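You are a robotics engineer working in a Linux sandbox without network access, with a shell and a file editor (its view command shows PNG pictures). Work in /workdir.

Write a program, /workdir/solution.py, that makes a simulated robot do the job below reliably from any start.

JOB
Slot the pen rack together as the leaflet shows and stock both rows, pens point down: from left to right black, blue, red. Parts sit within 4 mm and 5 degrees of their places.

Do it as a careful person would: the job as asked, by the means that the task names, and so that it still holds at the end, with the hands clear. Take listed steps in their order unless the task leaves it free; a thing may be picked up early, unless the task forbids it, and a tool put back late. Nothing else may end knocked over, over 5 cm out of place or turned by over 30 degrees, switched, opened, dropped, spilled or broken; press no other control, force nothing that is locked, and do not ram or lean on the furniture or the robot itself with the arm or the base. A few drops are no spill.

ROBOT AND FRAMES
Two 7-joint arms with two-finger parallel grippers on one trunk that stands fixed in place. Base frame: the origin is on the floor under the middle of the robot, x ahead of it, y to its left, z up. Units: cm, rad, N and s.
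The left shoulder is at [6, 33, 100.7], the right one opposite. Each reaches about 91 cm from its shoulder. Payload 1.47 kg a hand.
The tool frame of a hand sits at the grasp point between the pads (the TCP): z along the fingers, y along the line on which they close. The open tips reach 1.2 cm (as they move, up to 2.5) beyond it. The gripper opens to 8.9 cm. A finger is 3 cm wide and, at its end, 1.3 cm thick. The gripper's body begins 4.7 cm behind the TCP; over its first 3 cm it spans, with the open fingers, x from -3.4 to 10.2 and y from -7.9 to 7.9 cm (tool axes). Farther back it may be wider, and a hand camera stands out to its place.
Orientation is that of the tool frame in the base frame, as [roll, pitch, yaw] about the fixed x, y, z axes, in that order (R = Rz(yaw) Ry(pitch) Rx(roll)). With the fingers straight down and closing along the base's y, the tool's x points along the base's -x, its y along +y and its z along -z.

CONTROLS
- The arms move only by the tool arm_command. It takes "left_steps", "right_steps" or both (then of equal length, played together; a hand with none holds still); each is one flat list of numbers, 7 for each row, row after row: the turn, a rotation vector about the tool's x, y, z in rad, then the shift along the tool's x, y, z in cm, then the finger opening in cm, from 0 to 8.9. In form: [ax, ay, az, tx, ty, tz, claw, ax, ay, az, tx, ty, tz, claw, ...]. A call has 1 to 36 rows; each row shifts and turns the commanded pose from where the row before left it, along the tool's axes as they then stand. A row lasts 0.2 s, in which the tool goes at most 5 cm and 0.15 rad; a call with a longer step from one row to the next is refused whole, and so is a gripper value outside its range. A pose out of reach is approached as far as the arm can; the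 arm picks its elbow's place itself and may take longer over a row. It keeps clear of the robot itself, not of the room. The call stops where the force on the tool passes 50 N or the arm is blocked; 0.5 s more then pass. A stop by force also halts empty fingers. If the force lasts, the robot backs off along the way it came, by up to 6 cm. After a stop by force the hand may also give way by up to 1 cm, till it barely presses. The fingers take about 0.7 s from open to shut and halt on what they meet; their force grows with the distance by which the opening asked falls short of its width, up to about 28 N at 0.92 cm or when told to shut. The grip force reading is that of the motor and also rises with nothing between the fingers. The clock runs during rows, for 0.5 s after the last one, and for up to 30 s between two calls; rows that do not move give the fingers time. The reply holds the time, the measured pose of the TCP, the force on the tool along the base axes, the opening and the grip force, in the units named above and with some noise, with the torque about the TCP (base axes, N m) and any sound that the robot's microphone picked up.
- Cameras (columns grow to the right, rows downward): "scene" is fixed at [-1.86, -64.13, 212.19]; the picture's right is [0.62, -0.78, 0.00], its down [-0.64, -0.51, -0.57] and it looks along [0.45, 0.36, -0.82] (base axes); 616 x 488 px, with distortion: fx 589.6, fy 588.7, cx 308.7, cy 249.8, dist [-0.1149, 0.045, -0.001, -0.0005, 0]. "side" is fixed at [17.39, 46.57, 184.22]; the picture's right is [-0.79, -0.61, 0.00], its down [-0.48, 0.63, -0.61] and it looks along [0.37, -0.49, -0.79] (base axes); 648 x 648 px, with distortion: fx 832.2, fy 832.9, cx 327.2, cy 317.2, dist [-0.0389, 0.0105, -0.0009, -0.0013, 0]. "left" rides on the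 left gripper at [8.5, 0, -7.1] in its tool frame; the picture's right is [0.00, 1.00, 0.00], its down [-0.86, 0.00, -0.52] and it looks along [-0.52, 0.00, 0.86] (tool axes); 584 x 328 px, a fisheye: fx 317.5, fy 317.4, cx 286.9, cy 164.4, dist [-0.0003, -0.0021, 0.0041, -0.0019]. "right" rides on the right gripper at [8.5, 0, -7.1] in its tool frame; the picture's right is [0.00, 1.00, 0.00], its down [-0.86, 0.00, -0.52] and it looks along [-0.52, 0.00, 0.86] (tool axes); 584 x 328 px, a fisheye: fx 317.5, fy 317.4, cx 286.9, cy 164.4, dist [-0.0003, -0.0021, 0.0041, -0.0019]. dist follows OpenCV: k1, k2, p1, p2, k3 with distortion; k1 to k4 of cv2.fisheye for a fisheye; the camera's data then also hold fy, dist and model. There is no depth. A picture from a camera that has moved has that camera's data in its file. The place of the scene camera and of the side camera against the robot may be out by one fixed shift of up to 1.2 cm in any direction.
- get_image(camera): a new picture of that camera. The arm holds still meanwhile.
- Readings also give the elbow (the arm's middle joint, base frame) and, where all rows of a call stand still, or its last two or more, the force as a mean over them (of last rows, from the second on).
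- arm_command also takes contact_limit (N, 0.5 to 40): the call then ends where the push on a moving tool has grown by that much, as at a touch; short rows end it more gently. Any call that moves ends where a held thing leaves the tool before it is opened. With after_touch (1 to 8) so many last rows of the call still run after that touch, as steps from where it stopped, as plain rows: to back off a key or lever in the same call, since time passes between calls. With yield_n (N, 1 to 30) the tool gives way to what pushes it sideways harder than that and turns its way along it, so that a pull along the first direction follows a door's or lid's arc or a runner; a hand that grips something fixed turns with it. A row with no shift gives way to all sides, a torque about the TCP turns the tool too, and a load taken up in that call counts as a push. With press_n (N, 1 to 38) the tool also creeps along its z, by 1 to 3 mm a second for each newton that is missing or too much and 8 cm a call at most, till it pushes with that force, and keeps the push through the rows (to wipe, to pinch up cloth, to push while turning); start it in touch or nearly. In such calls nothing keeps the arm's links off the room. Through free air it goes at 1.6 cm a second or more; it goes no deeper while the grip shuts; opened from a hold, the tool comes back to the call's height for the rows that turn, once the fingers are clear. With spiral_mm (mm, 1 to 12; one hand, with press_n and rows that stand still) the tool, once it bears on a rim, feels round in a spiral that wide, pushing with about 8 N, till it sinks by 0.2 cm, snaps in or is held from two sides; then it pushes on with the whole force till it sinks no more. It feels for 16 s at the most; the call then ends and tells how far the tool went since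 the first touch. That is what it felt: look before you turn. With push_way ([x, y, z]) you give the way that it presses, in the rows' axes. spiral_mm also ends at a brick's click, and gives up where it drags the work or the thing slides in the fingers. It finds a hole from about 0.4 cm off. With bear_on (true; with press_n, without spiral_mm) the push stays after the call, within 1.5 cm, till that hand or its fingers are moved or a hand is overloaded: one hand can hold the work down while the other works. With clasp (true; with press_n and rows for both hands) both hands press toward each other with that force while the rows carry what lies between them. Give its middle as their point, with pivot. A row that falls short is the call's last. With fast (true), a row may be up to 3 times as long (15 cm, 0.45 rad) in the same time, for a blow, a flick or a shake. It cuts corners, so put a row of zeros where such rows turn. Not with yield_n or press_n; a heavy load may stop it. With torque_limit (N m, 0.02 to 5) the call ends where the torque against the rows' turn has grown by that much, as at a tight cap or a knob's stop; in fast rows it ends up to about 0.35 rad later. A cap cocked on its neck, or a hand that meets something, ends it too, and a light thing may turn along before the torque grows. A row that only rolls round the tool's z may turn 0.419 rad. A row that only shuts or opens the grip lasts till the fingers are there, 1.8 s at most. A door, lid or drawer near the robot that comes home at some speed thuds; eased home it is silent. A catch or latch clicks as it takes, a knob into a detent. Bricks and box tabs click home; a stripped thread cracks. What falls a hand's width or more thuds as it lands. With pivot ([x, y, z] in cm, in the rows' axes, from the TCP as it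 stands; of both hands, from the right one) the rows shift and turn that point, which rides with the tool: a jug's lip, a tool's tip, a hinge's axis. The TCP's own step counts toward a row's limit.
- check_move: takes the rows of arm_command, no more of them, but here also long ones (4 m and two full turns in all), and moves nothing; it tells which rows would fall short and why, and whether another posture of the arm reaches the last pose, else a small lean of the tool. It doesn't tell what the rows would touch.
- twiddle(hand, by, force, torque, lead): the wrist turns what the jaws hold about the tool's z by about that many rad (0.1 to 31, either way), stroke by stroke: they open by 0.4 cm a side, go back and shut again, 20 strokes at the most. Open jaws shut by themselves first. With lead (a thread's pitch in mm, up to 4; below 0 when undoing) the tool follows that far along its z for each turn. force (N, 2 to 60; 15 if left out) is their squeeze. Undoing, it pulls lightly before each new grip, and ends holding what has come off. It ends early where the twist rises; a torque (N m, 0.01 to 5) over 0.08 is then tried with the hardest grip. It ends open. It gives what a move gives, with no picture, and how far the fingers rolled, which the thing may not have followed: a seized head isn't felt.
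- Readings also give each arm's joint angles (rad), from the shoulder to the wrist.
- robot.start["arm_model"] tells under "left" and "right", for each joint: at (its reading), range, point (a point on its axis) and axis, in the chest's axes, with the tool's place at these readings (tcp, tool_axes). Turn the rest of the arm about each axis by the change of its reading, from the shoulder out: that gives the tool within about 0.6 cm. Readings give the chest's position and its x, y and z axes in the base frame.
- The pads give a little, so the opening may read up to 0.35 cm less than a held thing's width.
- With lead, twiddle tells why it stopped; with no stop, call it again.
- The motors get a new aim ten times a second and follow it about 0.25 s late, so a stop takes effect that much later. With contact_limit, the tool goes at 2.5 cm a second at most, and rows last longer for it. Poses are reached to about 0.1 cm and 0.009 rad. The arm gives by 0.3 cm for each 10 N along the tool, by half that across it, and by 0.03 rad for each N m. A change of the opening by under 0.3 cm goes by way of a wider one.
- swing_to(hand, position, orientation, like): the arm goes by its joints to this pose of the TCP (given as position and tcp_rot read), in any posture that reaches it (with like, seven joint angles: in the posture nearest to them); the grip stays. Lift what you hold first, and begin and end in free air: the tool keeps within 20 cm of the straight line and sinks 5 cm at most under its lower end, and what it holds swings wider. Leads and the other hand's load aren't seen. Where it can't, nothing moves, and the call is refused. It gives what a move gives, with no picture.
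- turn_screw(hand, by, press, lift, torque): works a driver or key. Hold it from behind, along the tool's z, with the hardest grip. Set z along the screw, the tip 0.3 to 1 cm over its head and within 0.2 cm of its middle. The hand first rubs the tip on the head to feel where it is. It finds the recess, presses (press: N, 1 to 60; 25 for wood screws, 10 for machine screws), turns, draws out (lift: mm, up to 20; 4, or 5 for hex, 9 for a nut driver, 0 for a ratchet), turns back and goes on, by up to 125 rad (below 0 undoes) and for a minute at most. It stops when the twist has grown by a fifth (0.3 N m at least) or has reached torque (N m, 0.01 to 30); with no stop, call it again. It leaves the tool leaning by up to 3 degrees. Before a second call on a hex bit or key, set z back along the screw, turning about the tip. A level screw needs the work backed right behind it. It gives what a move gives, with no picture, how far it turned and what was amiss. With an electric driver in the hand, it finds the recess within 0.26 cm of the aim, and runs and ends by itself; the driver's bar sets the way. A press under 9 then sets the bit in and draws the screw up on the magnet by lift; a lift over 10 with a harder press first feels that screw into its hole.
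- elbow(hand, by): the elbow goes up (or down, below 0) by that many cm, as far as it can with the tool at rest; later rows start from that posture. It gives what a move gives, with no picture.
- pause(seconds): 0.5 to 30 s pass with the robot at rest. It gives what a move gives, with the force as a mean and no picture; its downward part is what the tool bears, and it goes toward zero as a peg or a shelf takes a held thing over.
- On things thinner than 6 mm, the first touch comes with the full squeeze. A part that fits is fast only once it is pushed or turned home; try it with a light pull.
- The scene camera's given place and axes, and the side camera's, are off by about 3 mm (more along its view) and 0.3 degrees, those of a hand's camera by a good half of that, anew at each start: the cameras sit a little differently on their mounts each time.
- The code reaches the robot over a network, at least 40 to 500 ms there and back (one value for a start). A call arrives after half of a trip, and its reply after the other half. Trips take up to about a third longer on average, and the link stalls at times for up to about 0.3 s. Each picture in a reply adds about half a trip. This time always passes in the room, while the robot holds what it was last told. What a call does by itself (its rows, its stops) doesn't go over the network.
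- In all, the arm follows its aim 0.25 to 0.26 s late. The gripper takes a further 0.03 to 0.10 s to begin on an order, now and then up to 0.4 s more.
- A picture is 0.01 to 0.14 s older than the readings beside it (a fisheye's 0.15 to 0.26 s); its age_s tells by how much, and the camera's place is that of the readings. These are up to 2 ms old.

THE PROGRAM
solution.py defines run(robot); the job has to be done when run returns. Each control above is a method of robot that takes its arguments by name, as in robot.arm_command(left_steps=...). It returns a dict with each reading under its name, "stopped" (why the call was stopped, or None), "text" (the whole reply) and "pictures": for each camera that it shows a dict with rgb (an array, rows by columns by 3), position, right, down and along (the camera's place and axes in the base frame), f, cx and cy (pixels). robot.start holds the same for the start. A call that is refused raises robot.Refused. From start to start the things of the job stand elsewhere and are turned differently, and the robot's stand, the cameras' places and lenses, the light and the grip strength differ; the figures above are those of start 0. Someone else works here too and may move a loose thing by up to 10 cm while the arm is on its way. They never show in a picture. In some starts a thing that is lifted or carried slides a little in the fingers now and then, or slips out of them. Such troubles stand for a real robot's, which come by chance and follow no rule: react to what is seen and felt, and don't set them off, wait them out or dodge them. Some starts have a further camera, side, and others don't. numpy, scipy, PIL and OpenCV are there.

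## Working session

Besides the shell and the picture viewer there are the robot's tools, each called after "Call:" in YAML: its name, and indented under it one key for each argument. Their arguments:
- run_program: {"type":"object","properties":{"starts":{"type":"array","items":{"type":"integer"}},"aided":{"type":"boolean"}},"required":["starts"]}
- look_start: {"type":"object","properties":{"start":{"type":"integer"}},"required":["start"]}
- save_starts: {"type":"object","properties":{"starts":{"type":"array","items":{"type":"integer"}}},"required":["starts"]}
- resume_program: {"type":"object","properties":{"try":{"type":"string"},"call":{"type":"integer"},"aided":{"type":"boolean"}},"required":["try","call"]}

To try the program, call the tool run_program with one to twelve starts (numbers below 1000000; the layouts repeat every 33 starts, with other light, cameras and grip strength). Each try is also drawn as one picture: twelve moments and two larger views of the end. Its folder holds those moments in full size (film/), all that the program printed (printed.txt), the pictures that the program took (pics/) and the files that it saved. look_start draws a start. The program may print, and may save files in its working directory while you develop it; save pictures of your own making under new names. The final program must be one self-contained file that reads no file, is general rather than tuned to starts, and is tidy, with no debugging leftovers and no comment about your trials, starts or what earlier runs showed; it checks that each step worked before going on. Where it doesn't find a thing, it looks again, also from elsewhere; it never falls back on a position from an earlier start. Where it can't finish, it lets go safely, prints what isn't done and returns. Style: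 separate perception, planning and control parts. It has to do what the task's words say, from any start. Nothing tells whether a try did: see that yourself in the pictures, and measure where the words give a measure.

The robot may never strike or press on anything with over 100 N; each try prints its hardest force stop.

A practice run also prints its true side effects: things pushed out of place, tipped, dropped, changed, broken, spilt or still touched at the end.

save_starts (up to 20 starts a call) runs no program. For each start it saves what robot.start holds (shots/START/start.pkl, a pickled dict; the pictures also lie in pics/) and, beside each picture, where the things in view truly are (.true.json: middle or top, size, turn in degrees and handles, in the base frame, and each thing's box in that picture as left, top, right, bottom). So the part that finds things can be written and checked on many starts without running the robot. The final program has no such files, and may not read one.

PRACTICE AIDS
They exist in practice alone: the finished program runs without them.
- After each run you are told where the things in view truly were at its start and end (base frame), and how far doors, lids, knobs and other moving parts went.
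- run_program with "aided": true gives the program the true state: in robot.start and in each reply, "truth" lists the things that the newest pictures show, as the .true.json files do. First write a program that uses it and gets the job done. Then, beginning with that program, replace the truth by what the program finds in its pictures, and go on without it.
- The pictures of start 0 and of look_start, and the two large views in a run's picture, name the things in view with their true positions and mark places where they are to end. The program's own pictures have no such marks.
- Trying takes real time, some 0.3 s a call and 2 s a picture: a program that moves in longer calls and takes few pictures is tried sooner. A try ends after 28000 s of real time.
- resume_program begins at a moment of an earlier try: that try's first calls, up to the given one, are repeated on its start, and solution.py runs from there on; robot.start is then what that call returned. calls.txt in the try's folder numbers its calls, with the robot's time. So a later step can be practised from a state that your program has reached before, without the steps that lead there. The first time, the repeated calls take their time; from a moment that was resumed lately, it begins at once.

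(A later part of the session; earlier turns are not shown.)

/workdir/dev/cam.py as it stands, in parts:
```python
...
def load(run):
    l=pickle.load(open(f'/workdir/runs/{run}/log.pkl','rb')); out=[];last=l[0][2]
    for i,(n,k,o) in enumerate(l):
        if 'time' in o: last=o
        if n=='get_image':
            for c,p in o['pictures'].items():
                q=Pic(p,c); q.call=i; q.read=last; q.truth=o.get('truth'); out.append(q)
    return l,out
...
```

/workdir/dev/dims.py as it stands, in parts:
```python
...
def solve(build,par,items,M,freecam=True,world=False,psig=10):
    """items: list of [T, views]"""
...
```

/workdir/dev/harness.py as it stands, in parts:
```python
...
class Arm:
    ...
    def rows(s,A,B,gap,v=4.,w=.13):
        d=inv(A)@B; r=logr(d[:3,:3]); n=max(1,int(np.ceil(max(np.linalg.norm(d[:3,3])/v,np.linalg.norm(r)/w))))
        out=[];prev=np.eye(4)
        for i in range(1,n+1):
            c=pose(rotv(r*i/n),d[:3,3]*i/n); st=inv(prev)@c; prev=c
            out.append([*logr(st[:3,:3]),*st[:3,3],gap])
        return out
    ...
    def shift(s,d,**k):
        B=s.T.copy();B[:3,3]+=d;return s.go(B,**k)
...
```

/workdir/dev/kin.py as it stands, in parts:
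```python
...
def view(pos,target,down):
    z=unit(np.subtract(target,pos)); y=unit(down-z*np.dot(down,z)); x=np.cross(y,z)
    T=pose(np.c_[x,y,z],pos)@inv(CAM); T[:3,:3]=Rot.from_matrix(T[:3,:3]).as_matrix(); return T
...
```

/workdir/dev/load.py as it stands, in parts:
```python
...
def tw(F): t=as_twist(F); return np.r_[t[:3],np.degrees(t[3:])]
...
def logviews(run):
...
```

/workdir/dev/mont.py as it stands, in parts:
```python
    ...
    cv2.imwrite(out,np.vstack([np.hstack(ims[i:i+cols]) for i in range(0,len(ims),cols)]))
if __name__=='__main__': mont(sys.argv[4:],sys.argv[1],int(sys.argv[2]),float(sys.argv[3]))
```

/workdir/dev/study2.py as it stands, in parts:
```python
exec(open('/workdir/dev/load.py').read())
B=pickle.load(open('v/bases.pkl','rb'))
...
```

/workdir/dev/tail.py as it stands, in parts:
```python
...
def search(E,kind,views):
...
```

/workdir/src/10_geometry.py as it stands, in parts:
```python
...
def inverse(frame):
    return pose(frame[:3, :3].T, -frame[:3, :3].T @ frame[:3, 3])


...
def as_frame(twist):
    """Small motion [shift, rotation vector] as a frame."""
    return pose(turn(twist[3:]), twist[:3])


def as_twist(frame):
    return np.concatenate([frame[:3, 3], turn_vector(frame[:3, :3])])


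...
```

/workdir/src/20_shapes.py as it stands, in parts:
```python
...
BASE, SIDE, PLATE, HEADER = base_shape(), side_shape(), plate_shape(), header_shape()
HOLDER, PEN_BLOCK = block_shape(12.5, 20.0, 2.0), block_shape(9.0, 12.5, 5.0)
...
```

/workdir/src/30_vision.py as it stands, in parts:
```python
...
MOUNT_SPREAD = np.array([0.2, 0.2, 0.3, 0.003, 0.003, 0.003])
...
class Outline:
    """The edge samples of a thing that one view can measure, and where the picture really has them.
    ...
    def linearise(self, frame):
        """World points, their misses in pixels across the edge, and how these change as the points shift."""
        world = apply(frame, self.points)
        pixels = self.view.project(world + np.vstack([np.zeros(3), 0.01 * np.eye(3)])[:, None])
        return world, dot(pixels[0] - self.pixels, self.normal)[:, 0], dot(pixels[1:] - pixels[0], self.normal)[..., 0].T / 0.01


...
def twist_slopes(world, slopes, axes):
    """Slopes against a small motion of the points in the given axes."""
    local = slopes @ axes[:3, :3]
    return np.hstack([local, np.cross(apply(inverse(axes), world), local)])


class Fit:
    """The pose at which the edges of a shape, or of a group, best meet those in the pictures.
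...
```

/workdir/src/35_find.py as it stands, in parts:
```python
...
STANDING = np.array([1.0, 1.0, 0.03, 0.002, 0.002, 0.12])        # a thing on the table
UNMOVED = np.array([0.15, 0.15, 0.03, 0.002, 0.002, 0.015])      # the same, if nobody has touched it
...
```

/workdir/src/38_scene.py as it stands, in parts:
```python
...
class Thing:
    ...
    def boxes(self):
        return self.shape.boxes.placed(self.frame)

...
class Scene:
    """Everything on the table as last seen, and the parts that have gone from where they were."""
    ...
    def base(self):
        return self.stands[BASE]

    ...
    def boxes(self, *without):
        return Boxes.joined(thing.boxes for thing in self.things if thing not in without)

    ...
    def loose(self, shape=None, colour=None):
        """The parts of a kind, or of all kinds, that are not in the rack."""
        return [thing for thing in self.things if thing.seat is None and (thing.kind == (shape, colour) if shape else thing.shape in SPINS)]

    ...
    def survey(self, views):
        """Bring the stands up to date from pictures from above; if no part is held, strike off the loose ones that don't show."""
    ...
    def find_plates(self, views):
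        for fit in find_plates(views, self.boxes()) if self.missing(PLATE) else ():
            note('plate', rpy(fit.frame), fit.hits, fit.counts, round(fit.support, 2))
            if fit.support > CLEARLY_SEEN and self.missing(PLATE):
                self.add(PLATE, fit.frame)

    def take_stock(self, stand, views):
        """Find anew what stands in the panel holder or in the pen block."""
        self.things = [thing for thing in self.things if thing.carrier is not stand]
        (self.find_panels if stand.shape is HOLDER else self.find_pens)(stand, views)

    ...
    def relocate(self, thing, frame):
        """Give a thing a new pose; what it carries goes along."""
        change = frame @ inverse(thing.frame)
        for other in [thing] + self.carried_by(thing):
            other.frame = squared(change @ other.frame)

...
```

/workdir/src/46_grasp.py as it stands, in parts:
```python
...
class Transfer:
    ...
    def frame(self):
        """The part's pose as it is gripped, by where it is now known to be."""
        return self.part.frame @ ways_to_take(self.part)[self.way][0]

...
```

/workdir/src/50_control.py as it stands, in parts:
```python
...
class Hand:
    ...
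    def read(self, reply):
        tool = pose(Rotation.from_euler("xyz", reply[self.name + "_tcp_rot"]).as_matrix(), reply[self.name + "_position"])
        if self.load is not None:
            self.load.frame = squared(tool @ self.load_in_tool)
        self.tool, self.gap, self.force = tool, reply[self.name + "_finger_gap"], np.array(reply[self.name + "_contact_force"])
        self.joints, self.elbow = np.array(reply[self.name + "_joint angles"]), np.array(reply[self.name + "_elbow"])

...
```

```bash
cd /workdir && sed -n 1,122p runs/025_start30/notes.txt | grep -v travel | cut -c1-200; tail -n1 runs/025_*/notes.txt | grep -v '^$' | paste - - | cut -c1-100
```

```text
[6 16s] trim [-0.01  0.02  0.02] [0.02 0.08 0.18]
[9 18s] trim [ 0.03 -0.05  0.03] [ 0.1  -0.38 -0.04]
[12 20s] trim [-0.04  0.   -0.02] [ 0.03  0.02 -0.16]
[15 23s] trim [0.05 0.   0.09] [ 0.05 -0.05 -0.05]
[16 23s] stand base (array([60.96,  2.17, 73.91,  0.13, -0.01, -0.29]), array([231, 220, 219, 278]), array([240, 238, 250, 298]), np.float64(0.92))
[16 23s] stand panel holder (array([58.2 , 24.79, 73.94,  0.17,  0.  , -2.47]), array([45,  9, 44, 46]), array([46,  9, 50, 52]), np.float64(0.89))
[16 23s] stand pen block (array([ 63.23, -19.13,  73.9 ,  -0.02,  -0.05,  29.97]), array([81, 70, 74, 49]), array([96, 94, 75, 51]), np.float64(0.85))
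[16 23s] plate [74.35  2.23 75.39  0.02 -0.04  3.65] [201 200 189 191] [201 203 190 196] 0.98
[16 23s] plate [80.54  2.62 75.39  0.04  0.03  3.64] [143 172 141 141] [143 175 145 145] 0.97
[16 23s] plate [ 78.78 -44.63  74.24   0.    -0.01 -90.1 ] [ 0 27 46 52] [  0 108 158 128] 0.31
[16 23s] plate [ 87.9  -54.49  75.45   0.    -0.     3.43] [ 0  1 25 21] [  0  40 106 145] 0.16
[16 23s] plate [ 86.63 -50.47  75.45  -0.     0.    10.45] [ 0  2 19 12] [  0  39 105 136] 0.12
[16 23s] plate [ 77.73 -50.29  75.45   0.     0.    20.13] [ 0  0 10  5] [  0  40 155  35] 0.06
[16 23s] slot header [62.7  24.59 74.53  0.2   3.14 -2.51] [91 51 35 25] [95 52 36 26] 0.94
[16 23s] slot side panel [ 58.18  24.78  74.52   0.08   0.09 -92.57] [67 24 49 12] [83 30 72 14] 0.75
[16 23s] slot side panel [53.69 25.02 74.53 -0.08 -0.18 87.61] [75  0 35  5] [93  0 42  6] 0.79
[16 23s] pen red [ 59.08 -16.71  74.51   0.13  -0.23  29.97] [52 35 31  0] [80 47 34  0] 0.71
[16 23s] pen black [ 61.21 -20.35  74.55  -0.19  -0.13  29.97] [35 16 14 12] [62 27 16 19] 0.6
[16 23s] pen blue [ 63.15 -23.98  74.47   0.44   0.41  29.98] [45 22 13 22] [49 24 16 22] 0.88
[16 23s] pen blue [ 63.21 -14.29  74.49  -0.04  -0.65  29.98] [44 56 10  0] [80 80 16  0] 0.61
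[16 23s] pen red [ 65.31 -17.97  74.5   -0.33  -0.19  29.98] [66 57  9 20] [78 73 16 39] 0.72
[16 23s] pen black [ 67.36 -21.48  74.47   0.78  -0.22  29.97] [53 58  7 26] [59 70 16 28] 0.81
[18 45s] trim [ 0.11 -0.04 -0.06] [-0.09  0.11  0.23]
[20 49s] trim [-0.19 -0.03 -0.04] [ 0.1   0.27 -0.21]
[23 54s] trim [ 0.02 -0.    0.06] [-0.06 -0.22  0.07]
[26 61s] trim [0.01 0.05 0.01] [0.07 0.19 0.08]
[29 65s] trim [ 0.02  0.15 -0.12] [-0.38 -0.17 -0.  ]
[31 69s] trim [ 0.01 -0.03 -0.11] [-0.07  0.02 -0.08]
[34 77s] trim [0.03 0.03 0.13] [-0.15 -0.15  0.14]
[37 82s] trim [-0.03 -0.02  0.03] [ 0.1  -0.06 -0.03]
[38 82s] calib [60.97  2.   74.    0.15  0.01 -0.51] [335 343 274 350 351 219] [350 365 312 384 388 235] [array([ 0.23, -0.19, -0.11, -0.13, -0.05,  0.29]), array([-0.05,  0.14,  0.09, -0.03, -0.03,  
[40 87s] trim [-0.03 -0.06 -0.06] [ 0.21 -0.   -0.11]
[41 89s] swung [-0.25 -0.38 -0.    2.01  0.    1.52 -0.25]
[43 94s] trim [ 0.1  -0.05 -0.13] [ 0.22  0.03 -0.39]
[46 99s] trim [-0.03  0.09 -0.13] [-0.13  0.31  0.31]
[47 99s] slot header [62.59 24.51 74.65  0.28  3.4  -2.71] [ 85  48   0   0  65 131] [ 95  49  36  26  65 147] 0.78
[47 99s] slot side panel [53.55 24.91 74.6   0.1  -0.09 87.42] [ 73   0   0   0  86 131] [ 94   0  41   6 104 144] 0.74
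[47 99s] slot side panel [ 58.06  24.69  74.59  -0.15   0.25 -92.65] [ 59  23  10   0  82 118] [ 87  29  74  14 112 147] 0.62
[47 99s] measure panel holder [58.09 24.74 73.99 -0.01  0.01 -2.56] d [-0.11 -0.06  0.05 -0.17  0.   -0.09] 1034 1520 0.68
[49 109s] trim [-0.01  0.03  0.13] [ 0.09 -0.   -0.11]
[50 110s] swung [-0.24 -0.38 -0.01  2.01 -0.01  1.51 -0.25]
[52 116s] trim [-0.05  0.09 -0.1 ] [-0.1  -0.18 -0.09]
[55 122s] trim [ 0.05 -0.06  0.03] [ 0.22  0.19 -0.02]
[56 122s] pen red [ 59.1  -16.71  74.47   0.08  -0.45  29.97] [43 21 15  0 50 38] [78 46 38  0 78 72] 0.53
[56 122s] pen black [ 61.24 -20.41  74.63   0.11  -0.38  29.97] [37  8  8  3 33 43] [59 28 16 18 49 71] 0.54
[56 122s] pen blue [ 63.29 -24.08  74.44   0.05   0.21  29.97] [10  2  9 10 27 62] [50 30 16 24 41 78] 0.49
[56 122s] pen blue [ 63.17 -14.35  74.6   -0.63  -0.8   29.98] [46 46  0  0 55 55] [80 80 16  0 80 80] 0.59
[56 122s] pen red [ 65.33 -18.07  74.5    0.08  -1.31  29.97] [63 51  3  1 19 52] [80 73 16 34 80 80] 0.51
[56 122s] pen black [ 67.35 -21.47  74.73   0.06  -0.59  29.97] [52 60  1  3 41  5] [61 71 16 38 56 80] 0.5
[56 122s] measure pen block [ 63.28 -19.14  73.93  -0.18  -0.24  30.02] d [ 0.04 -0.03  0.02 -0.16 -0.19  0.05] 1125 2246 0.5
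[56 122s] later [80.54  2.62 75.39  0.04  0.03  3.64] 1.36
[56 122s] later [74.35  2.23 75.39  0.02 -0.04  3.65] 1.13
[58 134s] trim [ 0.08 -0.04  0.17] [ 0.21  0.06 -0.11]
[58 134s] pick side panel left 1.15 [  2.2   0.    8.8 180.    0.    0. ] 0.5 True None
[60 137s] trim [-0.05 -0.06 -0.05] [-0.15 -0.05  0.1 ]
[61 137s] measure panel holder [58.24 24.62 73.9  -0.17 -0.06 -2.34] d [ 0.15 -0.11 -0.09 -0.16 -0.07  0.22] 192 246 0.76
[61 137s] measure side panel [53.58 24.76 74.49 -0.15  0.39 87.76] d [ 0.03  0.   -0.07 -0.19  0.14  0.21] 126 145 0.84
[64 143s] trim [0.06 0.03 0.  ] [ 0.1  -0.06 -0.27]
[65 143s] measure panel holder [58.12 24.56 73.98  0.01 -0.02 -2.61] d [-0.12 -0.06  0.08  0.17  0.04 -0.27] 397 567 0.69
[65 143s] measure side panel [53.59 24.75 74.56  0.1   0.01 87.4 ] d [ 0.03 -0.13 -0.01  0.21 -0.21 -0.1 ] 216 257 0.82
[66 145s] trim [-0.01  0.07  0.05] [ 0.07 -0.01  0.21]
[67 148s] l arm_c {'contact_limit': 3.0} [53.72 27.03 83.34] F [ 0.2 -0.8 -0.8] gap 2.38 
[67 148s] at [ 0.09  0.01  0.02 -0.01  0.07 -0.21] False
[68 149s] gripped 0.5 [-0.6 -0.1  0. ] [ 0.09  0.01  0.02 -0.01  0.07 -0.21]
[70 152s] measure side panel [53.68 24.73 80.66  0.13 -0.49 87.36] d [ 0.03 -0.03 -0.01  0.04 -0.5  -0.13] 72 83 0.82
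[72 159s] trim [-0.07  0.09 -0.12] [ 0.1   0.07 -0.19]
[75 163s] trim [-0.05  0.04 -0.14] [-0.27  0.03  0.01]
[76 163s] measure base [61.02  2.04 73.97  0.1   0.01 -0.42] d [ 0.06  0.04 -0.02 -0.05 -0.    0.1 ] 346 392 0.87
[76 163s] measure side panel [61.02 -4.46 79.75  0.26  0.62 -0.94] d [ 0.16  0.07  0.06  0.13  0.54 -0.24] 203 234 0.85
[77 165s] TROUBLE the side panel has left the left hand
[79 174s] l arm_c {'contact_limit': 8.0} [63.07 -4.59 94.38] F [0.1 0.2 0.5] gap 0.41 
[81 176s] trim [-0.08 -0.01 -0.03] [-0.08  0.19 -0.15]
[84 179s] trim [-0.01 -0.03  0.08] [ 0.17 -0.41  0.16]
[87 182s] trim [-0.05  0.03 -0.01] [ 0.08 -0.1   0.04]
[90 184s] trim [ 0.08 -0.05  0.03] [0.13 0.05 0.31]
[91 184s] measure base [60.85  2.13 74.03  0.01  0.06 -0.34] d [-0.18  0.09  0.05 -0.09  0.05  0.08] 744 1217 0.61
[91 184s] measure panel holder [58.73 24.7  74.   -0.01  0.   -2.68] d [ 0.61  0.17  0.01 -0.02  0.02 -0.07] 338 493 0.68
[91 184s] measure pen block [ 63.19 -18.92  74.07   0.08   0.02  30.21] d [0.03 0.23 0.15 0.26 0.26 0.18] 691 1344 0.51
[91 184s] measure hole plate [74.23  2.12 75.39  0.04 -0.01  3.53] d [-0.13 -0.1  -0.    0.03  0.03 -0.12] 461 752 0.61
[91 184s] measure hole plate [80.42  2.49 75.37  0.04 -0.01  3.54] d [-0.12 -0.13 -0.02 -0.   -0.04 -0.1 ] 417 626 0.66
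[91 184s] measure header [63.18 24.55 74.6  -0.03  3.11 -2.68] d [ 0.06  0.15 -0.11 -0.15 -0.28  0.25] 136 190 0.7
[91 184s] measure side panel [ 58.53  24.57  74.6    0.53   0.02 -90.76] d [ 0.02 -0.05 -0.06  0.68 -0.05  2.09] 60 88 0.65
[91 184s] measure pen [ 58.88 -16.6   74.66   0.67   0.13  30.21] d [-0.19  0.02  0.    0.49  0.51 -0.  ] 99 158 0.61
[91 184s] measure pen [ 61.16 -20.18  74.65   0.74  -0.8   30.2 ] d [-0.02  0.05 -0.16  0.52 -0.49 -0.  ] 62 106 0.56
[91 184s] measure pen [ 63.32 -23.52  74.9   -1.69   0.14  30.21] d [ 0.22  0.28  0.3  -1.84 -0.13 -0.  ] 95 151 0.61
[91 184s] measure pen [ 63.13 -14.36  74.64  -0.77  -0.45  30.21] d [-0.1  -0.2  -0.13 -0.25  0.28  0.  ] 109 209 0.51
[91 184s] measure pen [ 65.29 -17.82  74.69  -0.45  -0.81  30.21] d [ 0.01  0.03  0.02 -0.63  0.43  0.01] 122 185 0.64
[91 184s] measure pen [ 67.2  -21.65  74.47   0.43   0.06  30.21] d [-0.31 -0.3  -0.41  0.26  0.58 -0.  ] 124 208 0.58
[91 184s] seek side panel None 4 (array([60.97, -2.47, 74.99, 12.62, -2.1 ,  7.55]), np.int64(205), np.int64(377), np.float64(0.54))
[93 208s] trim [-0.02  0.06  0.05] [-0.21  0.34  0.17]
[95 211s] trim [-0.03  0.07 -0.19] [-0.46  0.21 -0.02]
[98 214s] trim [ 0.16 -0.01 -0.06] [ 0.02 -0.23 -0.07]
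==> runs/025_start21/notes.txt <==	[568 1106s] cpu 168
==> runs/025_start22/notes.txt <==	[575 1126s] cpu 197
==> runs/025_start25/notes.txt <==	[539 908s] cpu 175
==> runs/025_start27/notes.txt <==	[566 1026s] cpu 178
==> runs/025_start30/notes.txt <==	[1336 4660s] cpu 4910
==> runs/025_start32/notes.txt <==	[546 1124s] cpu 181
==> runs/025_start36/notes.txt <==	[552 926s] cpu 162
==> runs/025_start41/notes.txt <==	[1027 2051s] cpu 803
==> runs/025_start42/notes.txt <==	[589 1084s] cpu 204
==> runs/025_start45/notes.txt <==	[608 1084s] cpu 264
==> runs/025_start47/notes.txt <==	[633 1106s] cpu 218
==> runs/025_start48/notes.txt <==	[564 1124s] cpu 210
```

```bash
cd /workdir && cat dev/pics.py; python3 - <<'EOF'
import pickle
l=pickle.load(open('/workdir/runs/025_start30/log.pkl','rb'))
print([i for i,(n,k,o) in enumerate(l) if n=='get_image'][:60])
EOF
```

```text
"""pics.py RUN CALL...: the pictures of these calls (or the next ones) on one sheet v/a.png"""
import pickle,cv2,numpy as np,sys
l=pickle.load(open(f'/workdir/runs/{sys.argv[1]}/log.pkl','rb')); ims=[]
for c in map(int,sys.argv[2:]):
    while l[c][0]!='get_image': c+=1
    im=np.ascontiguousarray(list(l[c][2]['pictures'].values())[0]['rgb'][...,::-1]); im=cv2.resize(im,(584,328)); cv2.putText(im,f'{c} {l[c][1]["camera"]}',(4,16),0,.55,(0,255,255),2); ims.append(im)
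n=3 if len(ims)>4 else 2
ims+=[0*ims[0]]*(-len(ims)%n)
cv2.imwrite('/workdir/v/a.png',np.vstack([np.hstack(ims[i:i+n]) for i in range(0,len(ims),n)]))
[7, 10, 13, 16, 21, 24, 27, 32, 35, 38, 44, 47, 53, 56, 61, 65, 70, 73, 76, 82, 85, 88, 91, 96, 99, 102, 105, 111, 114, 119, 122, 127, 130, 135, 138, 143, 146, 149, 152, 155, 158, 161, 164, 170, 173, 178, 181, 186, 189, 194, 197, 201, 209, 212, 218, 221, 224, 227, 230, 233]
```

```bash
cd /workdir && grep -h calib runs/025_*/notes.txt | sed 's/array//g' | cut -c1-260; python3 dev/pics.py 025_start30 13 16 32 35 38 53
```

```text
[38 89s] calib [65.93 -3.03 74.04 -0.05  0.06  0.17] [334 325 316 353 352 241] [351 342 330 384 388 244] [([ 0.15, -0.24, -0.07, -0.23,  0.07,  0.05]), ([-0.13,  0.15,  0.18,  0.  ,  0.01, -0.02])]
[38 88s] calib [65.95  7.   73.98 -0.03  0.   -0.03] [346 335 342 346 283 237] [377 351 373 383 327 239] [([ 0.17,  0.01,  0.16, -0.26,  0.01,  0.02]), ([-0.1 , -0.02, -0.16, -0.14,  0.01,  0.07])]
[38 80s] calib [60.97  1.98 74.02  0.01 -0.08  0.08] [327 325 289 341 353 239] [348 345 315 383 388 244] [([ 0.09, -0.02,  0.17, -0.03,  0.19, -0.04]), ([ 0.14, -0.06, -0.3 , -0.14,  0.13,  0.16])]
[39 90s] calib [60.95 -8.09 74.05 -0.12 -0.02  0.12] [341 292 349 288 299 282] [351 317 361 304 312 284] [([-0.13, -0.23, -0.02,  0.06,  0.17, -0.01]), ([-0.09, -0.11, -0.09, -0.16,  0.26, -0.05])]
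[38 82s] calib [60.97  2.   74.    0.15  0.01 -0.51] [335 343 274 350 351 219] [350 365 312 384 388 235] [([ 0.23, -0.19, -0.11, -0.13, -0.05,  0.29]), ([-0.05,  0.14,  0.09, -0.03, -0.03,  0.45])]
[39 90s] calib [60.94 -8.   74.03 -0.01  0.02 -0.22] [327 346 299 288 333 280] [343 365 312 303 342 287] [([-0.07, -0.09, -0.02,  0.09,  0.09,  0.18]), ([ 0.06, -0.14,  0.22, -0.16, -0.16,  0.22])]
[38 78s] calib [60.94 -2.97 74.02  0.2  -0.   -0.3 ] [334 337 289 357 306 311] [346 354 313 386 341 324] [([ 0.31,  0.14,  0.05, -0.02, -0.24,  0.32]), ([-0.  , -0.05, -0.24, -0.16, -0.09,  0.16])]
[38 78s] calib [60.93  2.01 74.02  0.04 -0.02  0.17] [331 291 273 333 314 228] [352 351 307 384 341 249] [([ 0.17, -0.14, -0.31,  0.04, -0.22,  0.08]), ([-0.09, -0.09,  0.19, -0.26,  0.07, -0.16])]
[38 82s] calib [60.93 12.04 73.99  0.15  0.04  0.04] [310 329 302 347 289 249] [325 347 321 384 327 268] [([-0.04,  0.04, -0.04, -0.14,  0.16, -0.18]), ([-0.15, -0.05, -0.09, -0.24,  0.1 ,  0.14])]
[38 79s] calib [60.96  6.93 74.01 -0.15 -0.07  0.02] [345 332 298 349 306 216] [355 349 307 384 341 218] [([ 0.06, -0.03, -0.21,  0.14, -0.01,  0.21]), ([-0.11, -0.08, -0.24, -0.17,  0.16, -0.12])]
[38 82s] calib [60.97  1.95 74.01 -0.11 -0.08  0.18] [332 320 306 351 323 242] [347 345 319 381 342 245] [([ 0.08, -0.07, -0.45, -0.36,  0.03, -0.18]), ([-0.04,  0.09, -0.06, -0.04,  0.05, -0.09])]
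[38 90s] calib [60.95  2.02 74.    0.06  0.05  0.09] [326 341 283 353 307 237] [346 365 312 381 342 246] [([ 0.28,  0.19, -0.08, -0.06,  0.11, -0.15]), ([-0.06, -0.03, -0.16, -0.06,  0.16, -0.08])]
```

View /workdir/v/a.png

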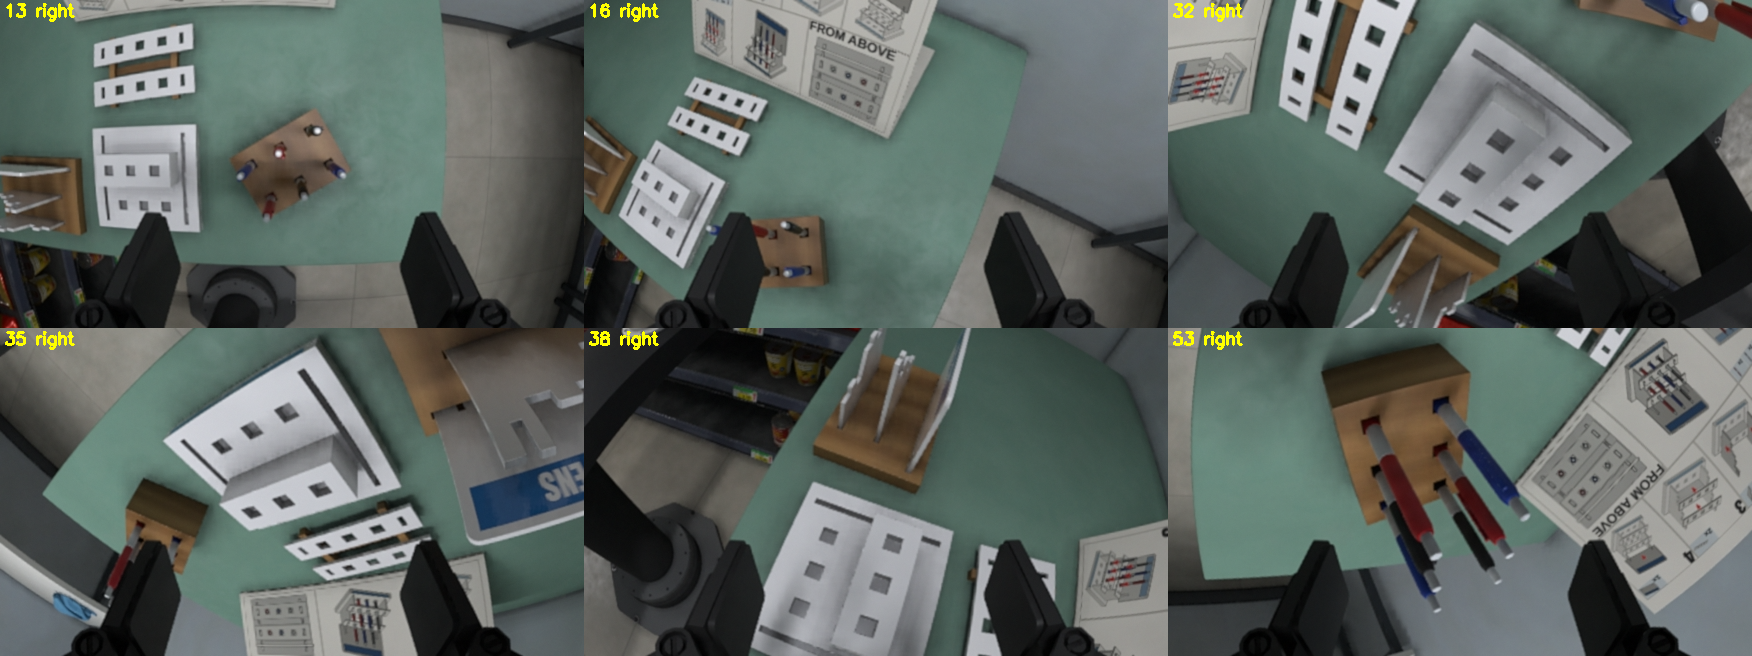

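```bash
cd /workdir && grep -n -A16 "def calibrate" /tmp/src_bak_5/*.py | cut -c1-220; cat > /tmp/firsts.py <<'EOF'
import pickle,glob,os
for r in sorted(glob.glob('/workdir/runs/025_*')):
    p=r+'/log.pkl'
    if not os.path.exists(p): print('no',r); continue
    l=pickle.load(open(p,'rb')); os.makedirs(r.replace('runs/025','runs/h25'),exist_ok=True); pickle.dump(l[:58],open(r.replace('runs/025','runs/h25')+'/log.pkl','wb'))
EOF
python3 /tmp/firsts.py; du -sh runs; ls runs | grep -c .
```

```text
/tmp/src_bak_5/60_job.py:127:    def calibrate(self):
/tmp/src_bak_5/60_job.py-128-        """Find how each hand's camera sits on its mount, from pictures of the base from all round."""
/tmp/src_bak_5/60_job.py-129-        base, views = self.scene.base, []
/tmp/src_bak_5/60_job.py-130-        for hand in self.hands:
/tmp/src_bak_5/60_job.py-131-            self.park(hand.other)
/tmp/src_bak_5/60_job.py-132-            views += self.inspect(hand, [base], 3, with_mount=True)
/tmp/src_bak_5/60_job.py-133-        cameras = [hand.camera for hand in self.hands]
/tmp/src_bak_5/60_job.py-134-        errors, fit = [camera.error for camera in cameras], Fit(BASE, base.frame, views, STANDING, self.scene.boxes(base), free=cameras)
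/tmp/src_bak_5/60_job.py-135-        note('calib', rpy(fit.frame), fit.hits, fit.counts, [tw(hand.camera.error) for hand in self.hands])
/tmp/src_bak_5/60_job.py-136-        if fit.support < CLEARLY_SEEN:
/tmp/src_bak_5/60_job.py-137-            cameras[0].error, cameras[1].error = errors
/tmp/src_bak_5/60_job.py-138-            raise Trouble("the base is not where it was")
/tmp/src_bak_5/60_job.py-139-        self.scene.relocate(base, fit.frame)
/tmp/src_bak_5/60_job.py-140-        self.calibrated = True
/tmp/src_bak_5/60_job.py-141-
/tmp/src_bak_5/60_job.py-142-    # -------------------------------------------------- taking and putting down
/tmp/src_bak_5/60_job.py-143-
3.4G	runs
111
```

```bash
cd /workdir && cat > dev/c1.py <<'EOF'
exec(open('/workdir/dev/load.py').read())
from scipy.linalg import block_diag
def adjust(things,views,S,reaches=(6,3,2),wts=None):
    cams=list({v.camera:0 for v in views}); n=len(things); guesses=[t.expected for t in things]
    prior=np.concatenate([STANDING]*n+[MOUNT_SPREAD]*len(cams))**-2.
    state=np.concatenate([np.zeros(6*n)]+[as_twist(c.error) for c in cams])
    for t,g in zip(things,guesses): S.relocate(t,g)
    for reach in reaches:
        O=[(i,Outline(v,t.shape,t.frame,S.boxes(t)).search(reach)) for i,t in enumerate(things) for v in views]
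        for scale in (reach/2,reach/4,max(.4,reach/6)):
            H,g=np.diag(prior),prior*state
            for i,o in O:
                w,m,s=o.linearise(things[i].frame); rows=np.zeros((len(w),len(state))); j=6*(n+cams.index(o.view.camera))
                rows[:,6*i:6*i+6]=twist_slopes(w,s,things[i].frame); rows[:,j:j+6]=-twist_slopes(w,s,o.view.pose)
                W=o.weight*o.found/(1+(m/scale)**2); H=H+rows.T@(rows*W[:,None]); g=g+rows.T@(W*m)
            state=state-np.linalg.solve(H,g)
            for i,t in enumerate(things): S.relocate(t,guesses[i]@as_frame(state[6*i:6*i+6]))
            for j,c in enumerate(cams,n): c.error=as_frame(state[6*j:6*j+6])
    return np.sqrt(np.diag(np.linalg.inv(H)))
def one(run):
    V,cams,l=logviews(run); S=Scene(); ov=V[:4]; S.survey(ov); S.find_plates(ov)
    for s in (HOLDER,PEN_BLOCK): S.take_stock(S.stands[s],ov)
    F0={t:t.frame.copy() for t in S.things}; E0={c:c.error.copy() for c in cams.values()}; out=[]
    b=S.base.frame; true=shift(61+5*round((b[0,3]-61)/5),2+5*round((b[1,3]-2)/5),74)
    allt=[S.base]+S.loose(PLATE)+[S.stands[HOLDER],S.stands[PEN_BLOCK]]
    for name,T,W in (('close',[S.base],V[4:10]),('b10',[S.base],V[:10]),('bp6',allt[:3],V[4:10]),('bp10',allt[:3],V[:10]),('all10',allt,V[:10]),('all14',allt,V[:14])):
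        for t in F0: t.frame=F0[t].copy()
        for c in E0: c.error=E0[c].copy()
        sd=adjust(T,W,S); e=tw(inverse(true)@S.base.frame)
        sup=[Fit(t.shape,t.expected,V[:14],UNMOVED*2,S.boxes(t)).support for t in allt]
        out.append((name,e,np.array(sup),np.r_[tw(cams['left'].error),tw(cams['right'].error)]))
    return run,out
if __name__=='__main__':
    import multiprocessing as mp,os
    runs=sorted(os.path.basename(r) for r in glob.glob('/workdir/runs/h25*')); R={}
    with mp.get_context('fork').Pool(2) as P:
        for run,out in P.imap(one,runs):
            for name,e,sup,c in out:
                R.setdefault(name,[]).append(np.r_[e,sup.mean(),sup.min()])
                if run[-2:] in('30','36'): print(run,name,e,sup,c)
    for k,v in R.items(): v=np.array(v); print(k,'mean',v.mean(0).round(3),'sd',v.std(0).round(3),'minsup',v[:,-1].min().round(2))
EOF
time OMP_NUM_THREADS=1 python3 dev/c1.py
```

```text
h25_start30 close [-0.03 -0.   -0.    0.13  0.01 -0.52] [0.73 0.63 0.64 0.73 0.46] [ 0.23 -0.19 -0.11 -0.13 -0.04  0.3  -0.05  0.14  0.08 -0.02 -0.04  0.45]
h25_start30 b10 [-0.01  0.   -0.02  0.1   0.01 -0.12] [0.89 0.87 0.86 0.82 0.73] [ 0.23 -0.15 -0.1  -0.02 -0.04 -0.04 -0.07 -0.07  0.14 -0.48  0.01 -0.03]
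h25_start30 bp6 [-0.03 -0.01  0.    0.12 -0.01 -0.49] [0.7  0.59 0.6  0.72 0.42] [ 0.22 -0.19 -0.12 -0.11 -0.03  0.33 -0.04  0.24  0.06  0.17 -0.07  0.28]
h25_start30 bp10 [-0.01  0.   -0.02  0.11 -0.04 -0.08] [0.87 0.91 0.89 0.87 0.78] [ 0.24 -0.14 -0.11 -0.01 -0.06 -0.03 -0.06  0.07  0.15 -0.21 -0.03 -0.2 ]
h25_start30 all10 [-0.01  0.   -0.02  0.12 -0.06 -0.08] [0.88 0.91 0.89 0.87 0.78] [ 0.24 -0.14 -0.11 -0.   -0.05 -0.03 -0.06  0.07  0.12 -0.19 -0.02 -0.21]
h25_start30 all14 [-0.01  0.   -0.02  0.08 -0.07 -0.07] [0.87 0.91 0.89 0.88 0.79] [ 0.23 -0.14 -0.11 -0.01 -0.03 -0.03 -0.05  0.09  0.14 -0.17 -0.03 -0.22]
h25_start36 close [-0.06  0.03  0.02  0.21 -0.   -0.3 ] [0.85 0.8  0.86 0.86 0.77] [ 0.31  0.14  0.05 -0.02 -0.25  0.32 -0.   -0.05 -0.24 -0.15 -0.09  0.17]
h25_start36 b10 [-0.05  0.02  0.    0.13 -0.01 -0.05] [0.93 0.92 0.92 0.91 0.88] [ 0.23  0.19  0.03  0.13 -0.08  0.06 -0.05 -0.05 -0.21 -0.14  0.03 -0.05]
h25_start36 bp6 [-0.06  0.03  0.03  0.23 -0.01 -0.26] [0.86 0.84 0.88 0.87 0.8 ] [ 0.3   0.15  0.06  0.02 -0.23  0.27 -0.01 -0.04 -0.26 -0.15 -0.09  0.15]
h25_start36 bp10 [-0.05  0.02  0.01  0.14 -0.02 -0.01] [0.92 0.93 0.91 0.92 0.88] [ 0.24  0.15  0.03  0.05 -0.11  0.04 -0.06 -0.02 -0.23 -0.08  0.04 -0.08]
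h25_start36 all10 [-0.05  0.02  0.01  0.15 -0.02 -0.02] [0.92 0.93 0.92 0.91 0.88] [ 0.24  0.15  0.03  0.05 -0.1   0.03 -0.05 -0.02 -0.23 -0.08  0.03 -0.07]
h25_start36 all14 [-0.06  0.03  0.01  0.12 -0.05 -0.05] [0.91 0.93 0.92 0.92 0.88] [ 0.22  0.12  0.04 -0.   -0.08  0.03 -0.05 -0.06 -0.24 -0.16  0.02 -0.03]
close mean [-0.05 -0.01  0.01  0.01 -0.01 -0.02  0.84  0.74] sd [0.01 0.04 0.02 0.11 0.04 0.21 0.07 0.1 ] minsup 0.46
b10 mean [-0.05 -0.01  0.01  0.   -0.01 -0.01  0.89  0.79] sd [0.02 0.04 0.02 0.08 0.04 0.06 0.02 0.06] minsup 0.64
bp6 mean [-0.05 -0.01  0.02  0.01 -0.01 -0.01  0.84  0.74] sd [0.01 0.04 0.02 0.11 0.04 0.2  0.08 0.11] minsup 0.42
bp10 mean [-0.05 -0.01  0.02  0.   -0.01  0.01  0.89  0.8 ] sd [0.02 0.04 0.03 0.08 0.05 0.05 0.02 0.06] minsup 0.64
all10 mean [-0.05 -0.01  0.02  0.   -0.01  0.    0.89  0.8 ] sd [0.02 0.04 0.02 0.08 0.05 0.05 0.02 0.06] minsup 0.64
all14 mean [-0.05 -0.01  0.02 -0.01 -0.02 -0.01  0.89  0.8 ] sd [0.02 0.03 0.03 0.08 0.05 0.03 0.02 0.06] minsup 0.64
real	2m58.314s
user	5m30.599s
sys	0m15.089s
```

```bash
cd /workdir && for s in 45 47; do grep -B60 "TROUBLE.*go in" runs/025_start$s/notes.txt | grep -E "home|depths|TROUBLE|pick|peck" | cut -c1-200; done; grep -E "pick pen|TROUBLE|SEATED .* pen" runs/025_start27/notes.txt runs/025_start45/notes.txt runs/025_start47/notes.txt | cut -c10-150;  python3 dev/pics.py 025_start27 455 456 471 472
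```

```text
[377 616s] depths [-0.91]
[381 627s] peck 0 0 [-0.   -0.03 -0.49] [ 0.4 -0.5 -0.5]
[383 627s] depths [0.51]
[385 637s] home 3.0 [ 0.02 -0.01  0.13  0.37  0.09 -0.01] [-0.6 -0.1  0.7]
[387 637s] depths [5.04]
[388 643s] home 5.0 [ 0.21 -0.17  0.38  0.14 -1.08 -0.13] [0.6 0.4 0.2]
[390 643s] depths [5.15]
[391 650s] home 8.0 [-0.13 -0.05  0.41  0.32  0.93  0.13] [ 0.5 -0.1  1.5]
[393 650s] depths [5.1]
[394 658s] home 12.0 [-0.13  0.01  0.34  0.19  1.52 -0.15] [-0.5 -1.7  8.8]
[396 658s] depths [5.13]
[396 658s] TROUBLE the red pen of the back row does not go in
[489 815s] depths [-1.16]
[493 822s] peck 0 0 [ 0.11 -0.04 -0.67] [0.1 0.  0.4]
[495 822s] depths [0.68]
[497 828s] home 3.0 [0.1  0.21 0.55 0.44 0.   0.02] [-0.8  0.6  0.9]
[499 828s] depths [4.83]
[501 835s] home 5.0 [ 0.12  0.26  0.67  0.53 -0.26  0.13] [0.  0.3 1.4]
[503 835s] depths [4.84]
[505 843s] home 8.0 [ 0.19  0.3   0.67  0.69 -0.19 -0.16] [ 0.3 -0.1  2.1]
[507 843s] depths [4.85]
[509 851s] home 12.0 [ 0.45  0.41  0.61  1.14 -0.8  -0.17] [-2.4 -3.9 11.6]
[511 851s] depths [4.85]
[511 851s] TROUBLE the blue pen of the front row does not go in
[409 724s] depths [-1.22]
[413 730s] peck 0 0 [-0.01 -0.02 -0.66] [ 0.5 -0.7 -1. ]
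[415 730s] depths [0.66]
[417 737s] home 3.0 [ 0.02  0.05  0.02  0.25 -0.13  0.04] [0.2 1.3 0.2]
[419 737s] depths [4.82]
[421 744s] home 5.0 [-0.05  0.07  0.69  0.15  0.1   0.07] [-0.5 -0.2  1.4]
[423 744s] depths [4.84]
[425 750s] home 8.0 [ 0.3   0.07  0.69  0.06 -1.63  0.2 ] [0.  0.3 0.5]
[427 750s] depths [5.11]
[428 753s] home 12.0 [ 0.31  0.04  0.41  0.03 -1.24  0.29] [-1.7 -1.   6.7]
[430 753s] depths [5.11]
[430 753s] TROUBLE the blue pen of the back row does not go in
start27/notes.txt:[281 486s] pick pen right 0.79 [ -0.23   0.    10.68 180.   -10.     0.  ] 1.1 True None
start27/notes.txt:[314 542s] SEATED black pen of the back row
start27/notes.txt:[318 551s] pick pen right 0.68 [ -0.44   0.    11.52 180.   -20.     0.  ] 1.1 True None
start27/notes.txt:[351 608s] SEATED blue pen of the back row
start27/notes.txt:[355 615s] pick pen left 0.82 [ -0.65   0.    10.53 180.   -30.     0.  ] 1.1 True None
start27/notes.txt:[388 667s] SEATED red pen of the back row
start27/notes.txt:[392 674s] pick pen left 0.78 [ -1.     0.    10.24 180.   -50.     0.  ] 1.1 True None
start27/notes.txt:[425 725s] SEATED blue pen of the front row
start27/notes.txt:[430 736s] pick pen right 0.91 [ -0.23   0.    10.68 180.   -10.     0.  ] 1.1 True None
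start27/notes.txt:[472 805s] TROUBLE the black pen of the front row does not go in
start27/notes.txt:[504 858s] SEATED black pen of the front row
start27/notes.txt:[508 868s] pick pen right 1.22 [ -0.23   0.    10.68 180.   -10.     0.  ] 1.1 True None
start27/notes.txt:[541 935s] SEATED red pen of the front row
start45/notes.txt:[283 457s] pick pen right 0.89 [ -0.34   0.    10.66 180.   -15.     0.  ] 1.1 True None
start45/notes.txt:[316 515s] SEATED black pen of the back row
start45/notes.txt:[320 524s] pick pen right 0.66 [ -0.65   0.    10.53 180.   -30.     0.  ] 1.1 True None
start45/notes.txt:[353 578s] SEATED blue pen of the back row
start45/notes.txt:[357 588s] pick pen right 0.6 [ -1.     0.    10.24 180.   -50.     0.  ] 1.1 True None
start45/notes.txt:[396 658s] TROUBLE the red pen of the back row does not go in
start45/notes.txt:[428 706s] SEATED red pen of the back row
start45/notes.txt:[432 714s] pick pen right 1.01 [ -0.34   0.    10.66 180.   -15.     0.  ] 1.1 True None
start45/notes.txt:[465 775s] SEATED red pen of the front row
start45/notes.txt:[469 783s] pick pen right 1.16 [ -0.23   0.    10.68 180.   -10.     0.  ] 1.1 True None
start45/notes.txt:[511 851s] TROUBLE the blue pen of the front row does not go in
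start45/notes.txt:[549 926s] SEATED blue pen of the front row
start45/notes.txt:[555 942s] pick pen right 1.17 [ -0.23   0.    10.68 180.   -10.     0.  ] 1.1 True None
start45/notes.txt:[588 1009s] SEATED black pen of the front row
start47/notes.txt:[69 148s] TROUBLE the side panel has left the left hand
start47/notes.txt:[158 307s] TROUBLE the side panel has left the left hand
start47/notes.txt:[352 625s] pick pen right 0.76 [ -0.44   0.    11.52 180.   -20.     0.  ] 1.1 True None
start47/notes.txt:[385 680s] SEATED black pen of the back row
start47/notes.txt:[389 688s] pick pen right 0.61 [ -0.65   0.    10.53 180.   -30.     0.  ] 1.1 True None
start47/notes.txt:[430 753s] TROUBLE the blue pen of the back row does not go in
start47/notes.txt:[462 805s] SEATED blue pen of the back row
start47/notes.txt:[466 813s] pick pen left 0.69 [ -0.65   0.    10.53 180.   -30.     0.  ] 1.1 True None
start47/notes.txt:[499 862s] SEATED red pen of the back row
start47/notes.txt:[503 870s] pick pen right 0.9 [  0.    0.   11.6 180.    0.    0. ] 1.1 True None
start47/notes.txt:[536 923s] SEATED red pen of the front row
start47/notes.txt:[543 938s] pick pen right 0.98 [ -0.23   0.    10.68 180.   -10.     0.  ] 1.1 True None
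start47/notes.txt:[576 990s] SEATED blue pen of the front row
start47/notes.txt:[580 996s] pick pen right 1.17 [ -0.23   0.    10.68 180.   -10.     0.  ] 1.1 True None
start47/notes.txt:[613 1051s] SEATED black pen of the front row
```

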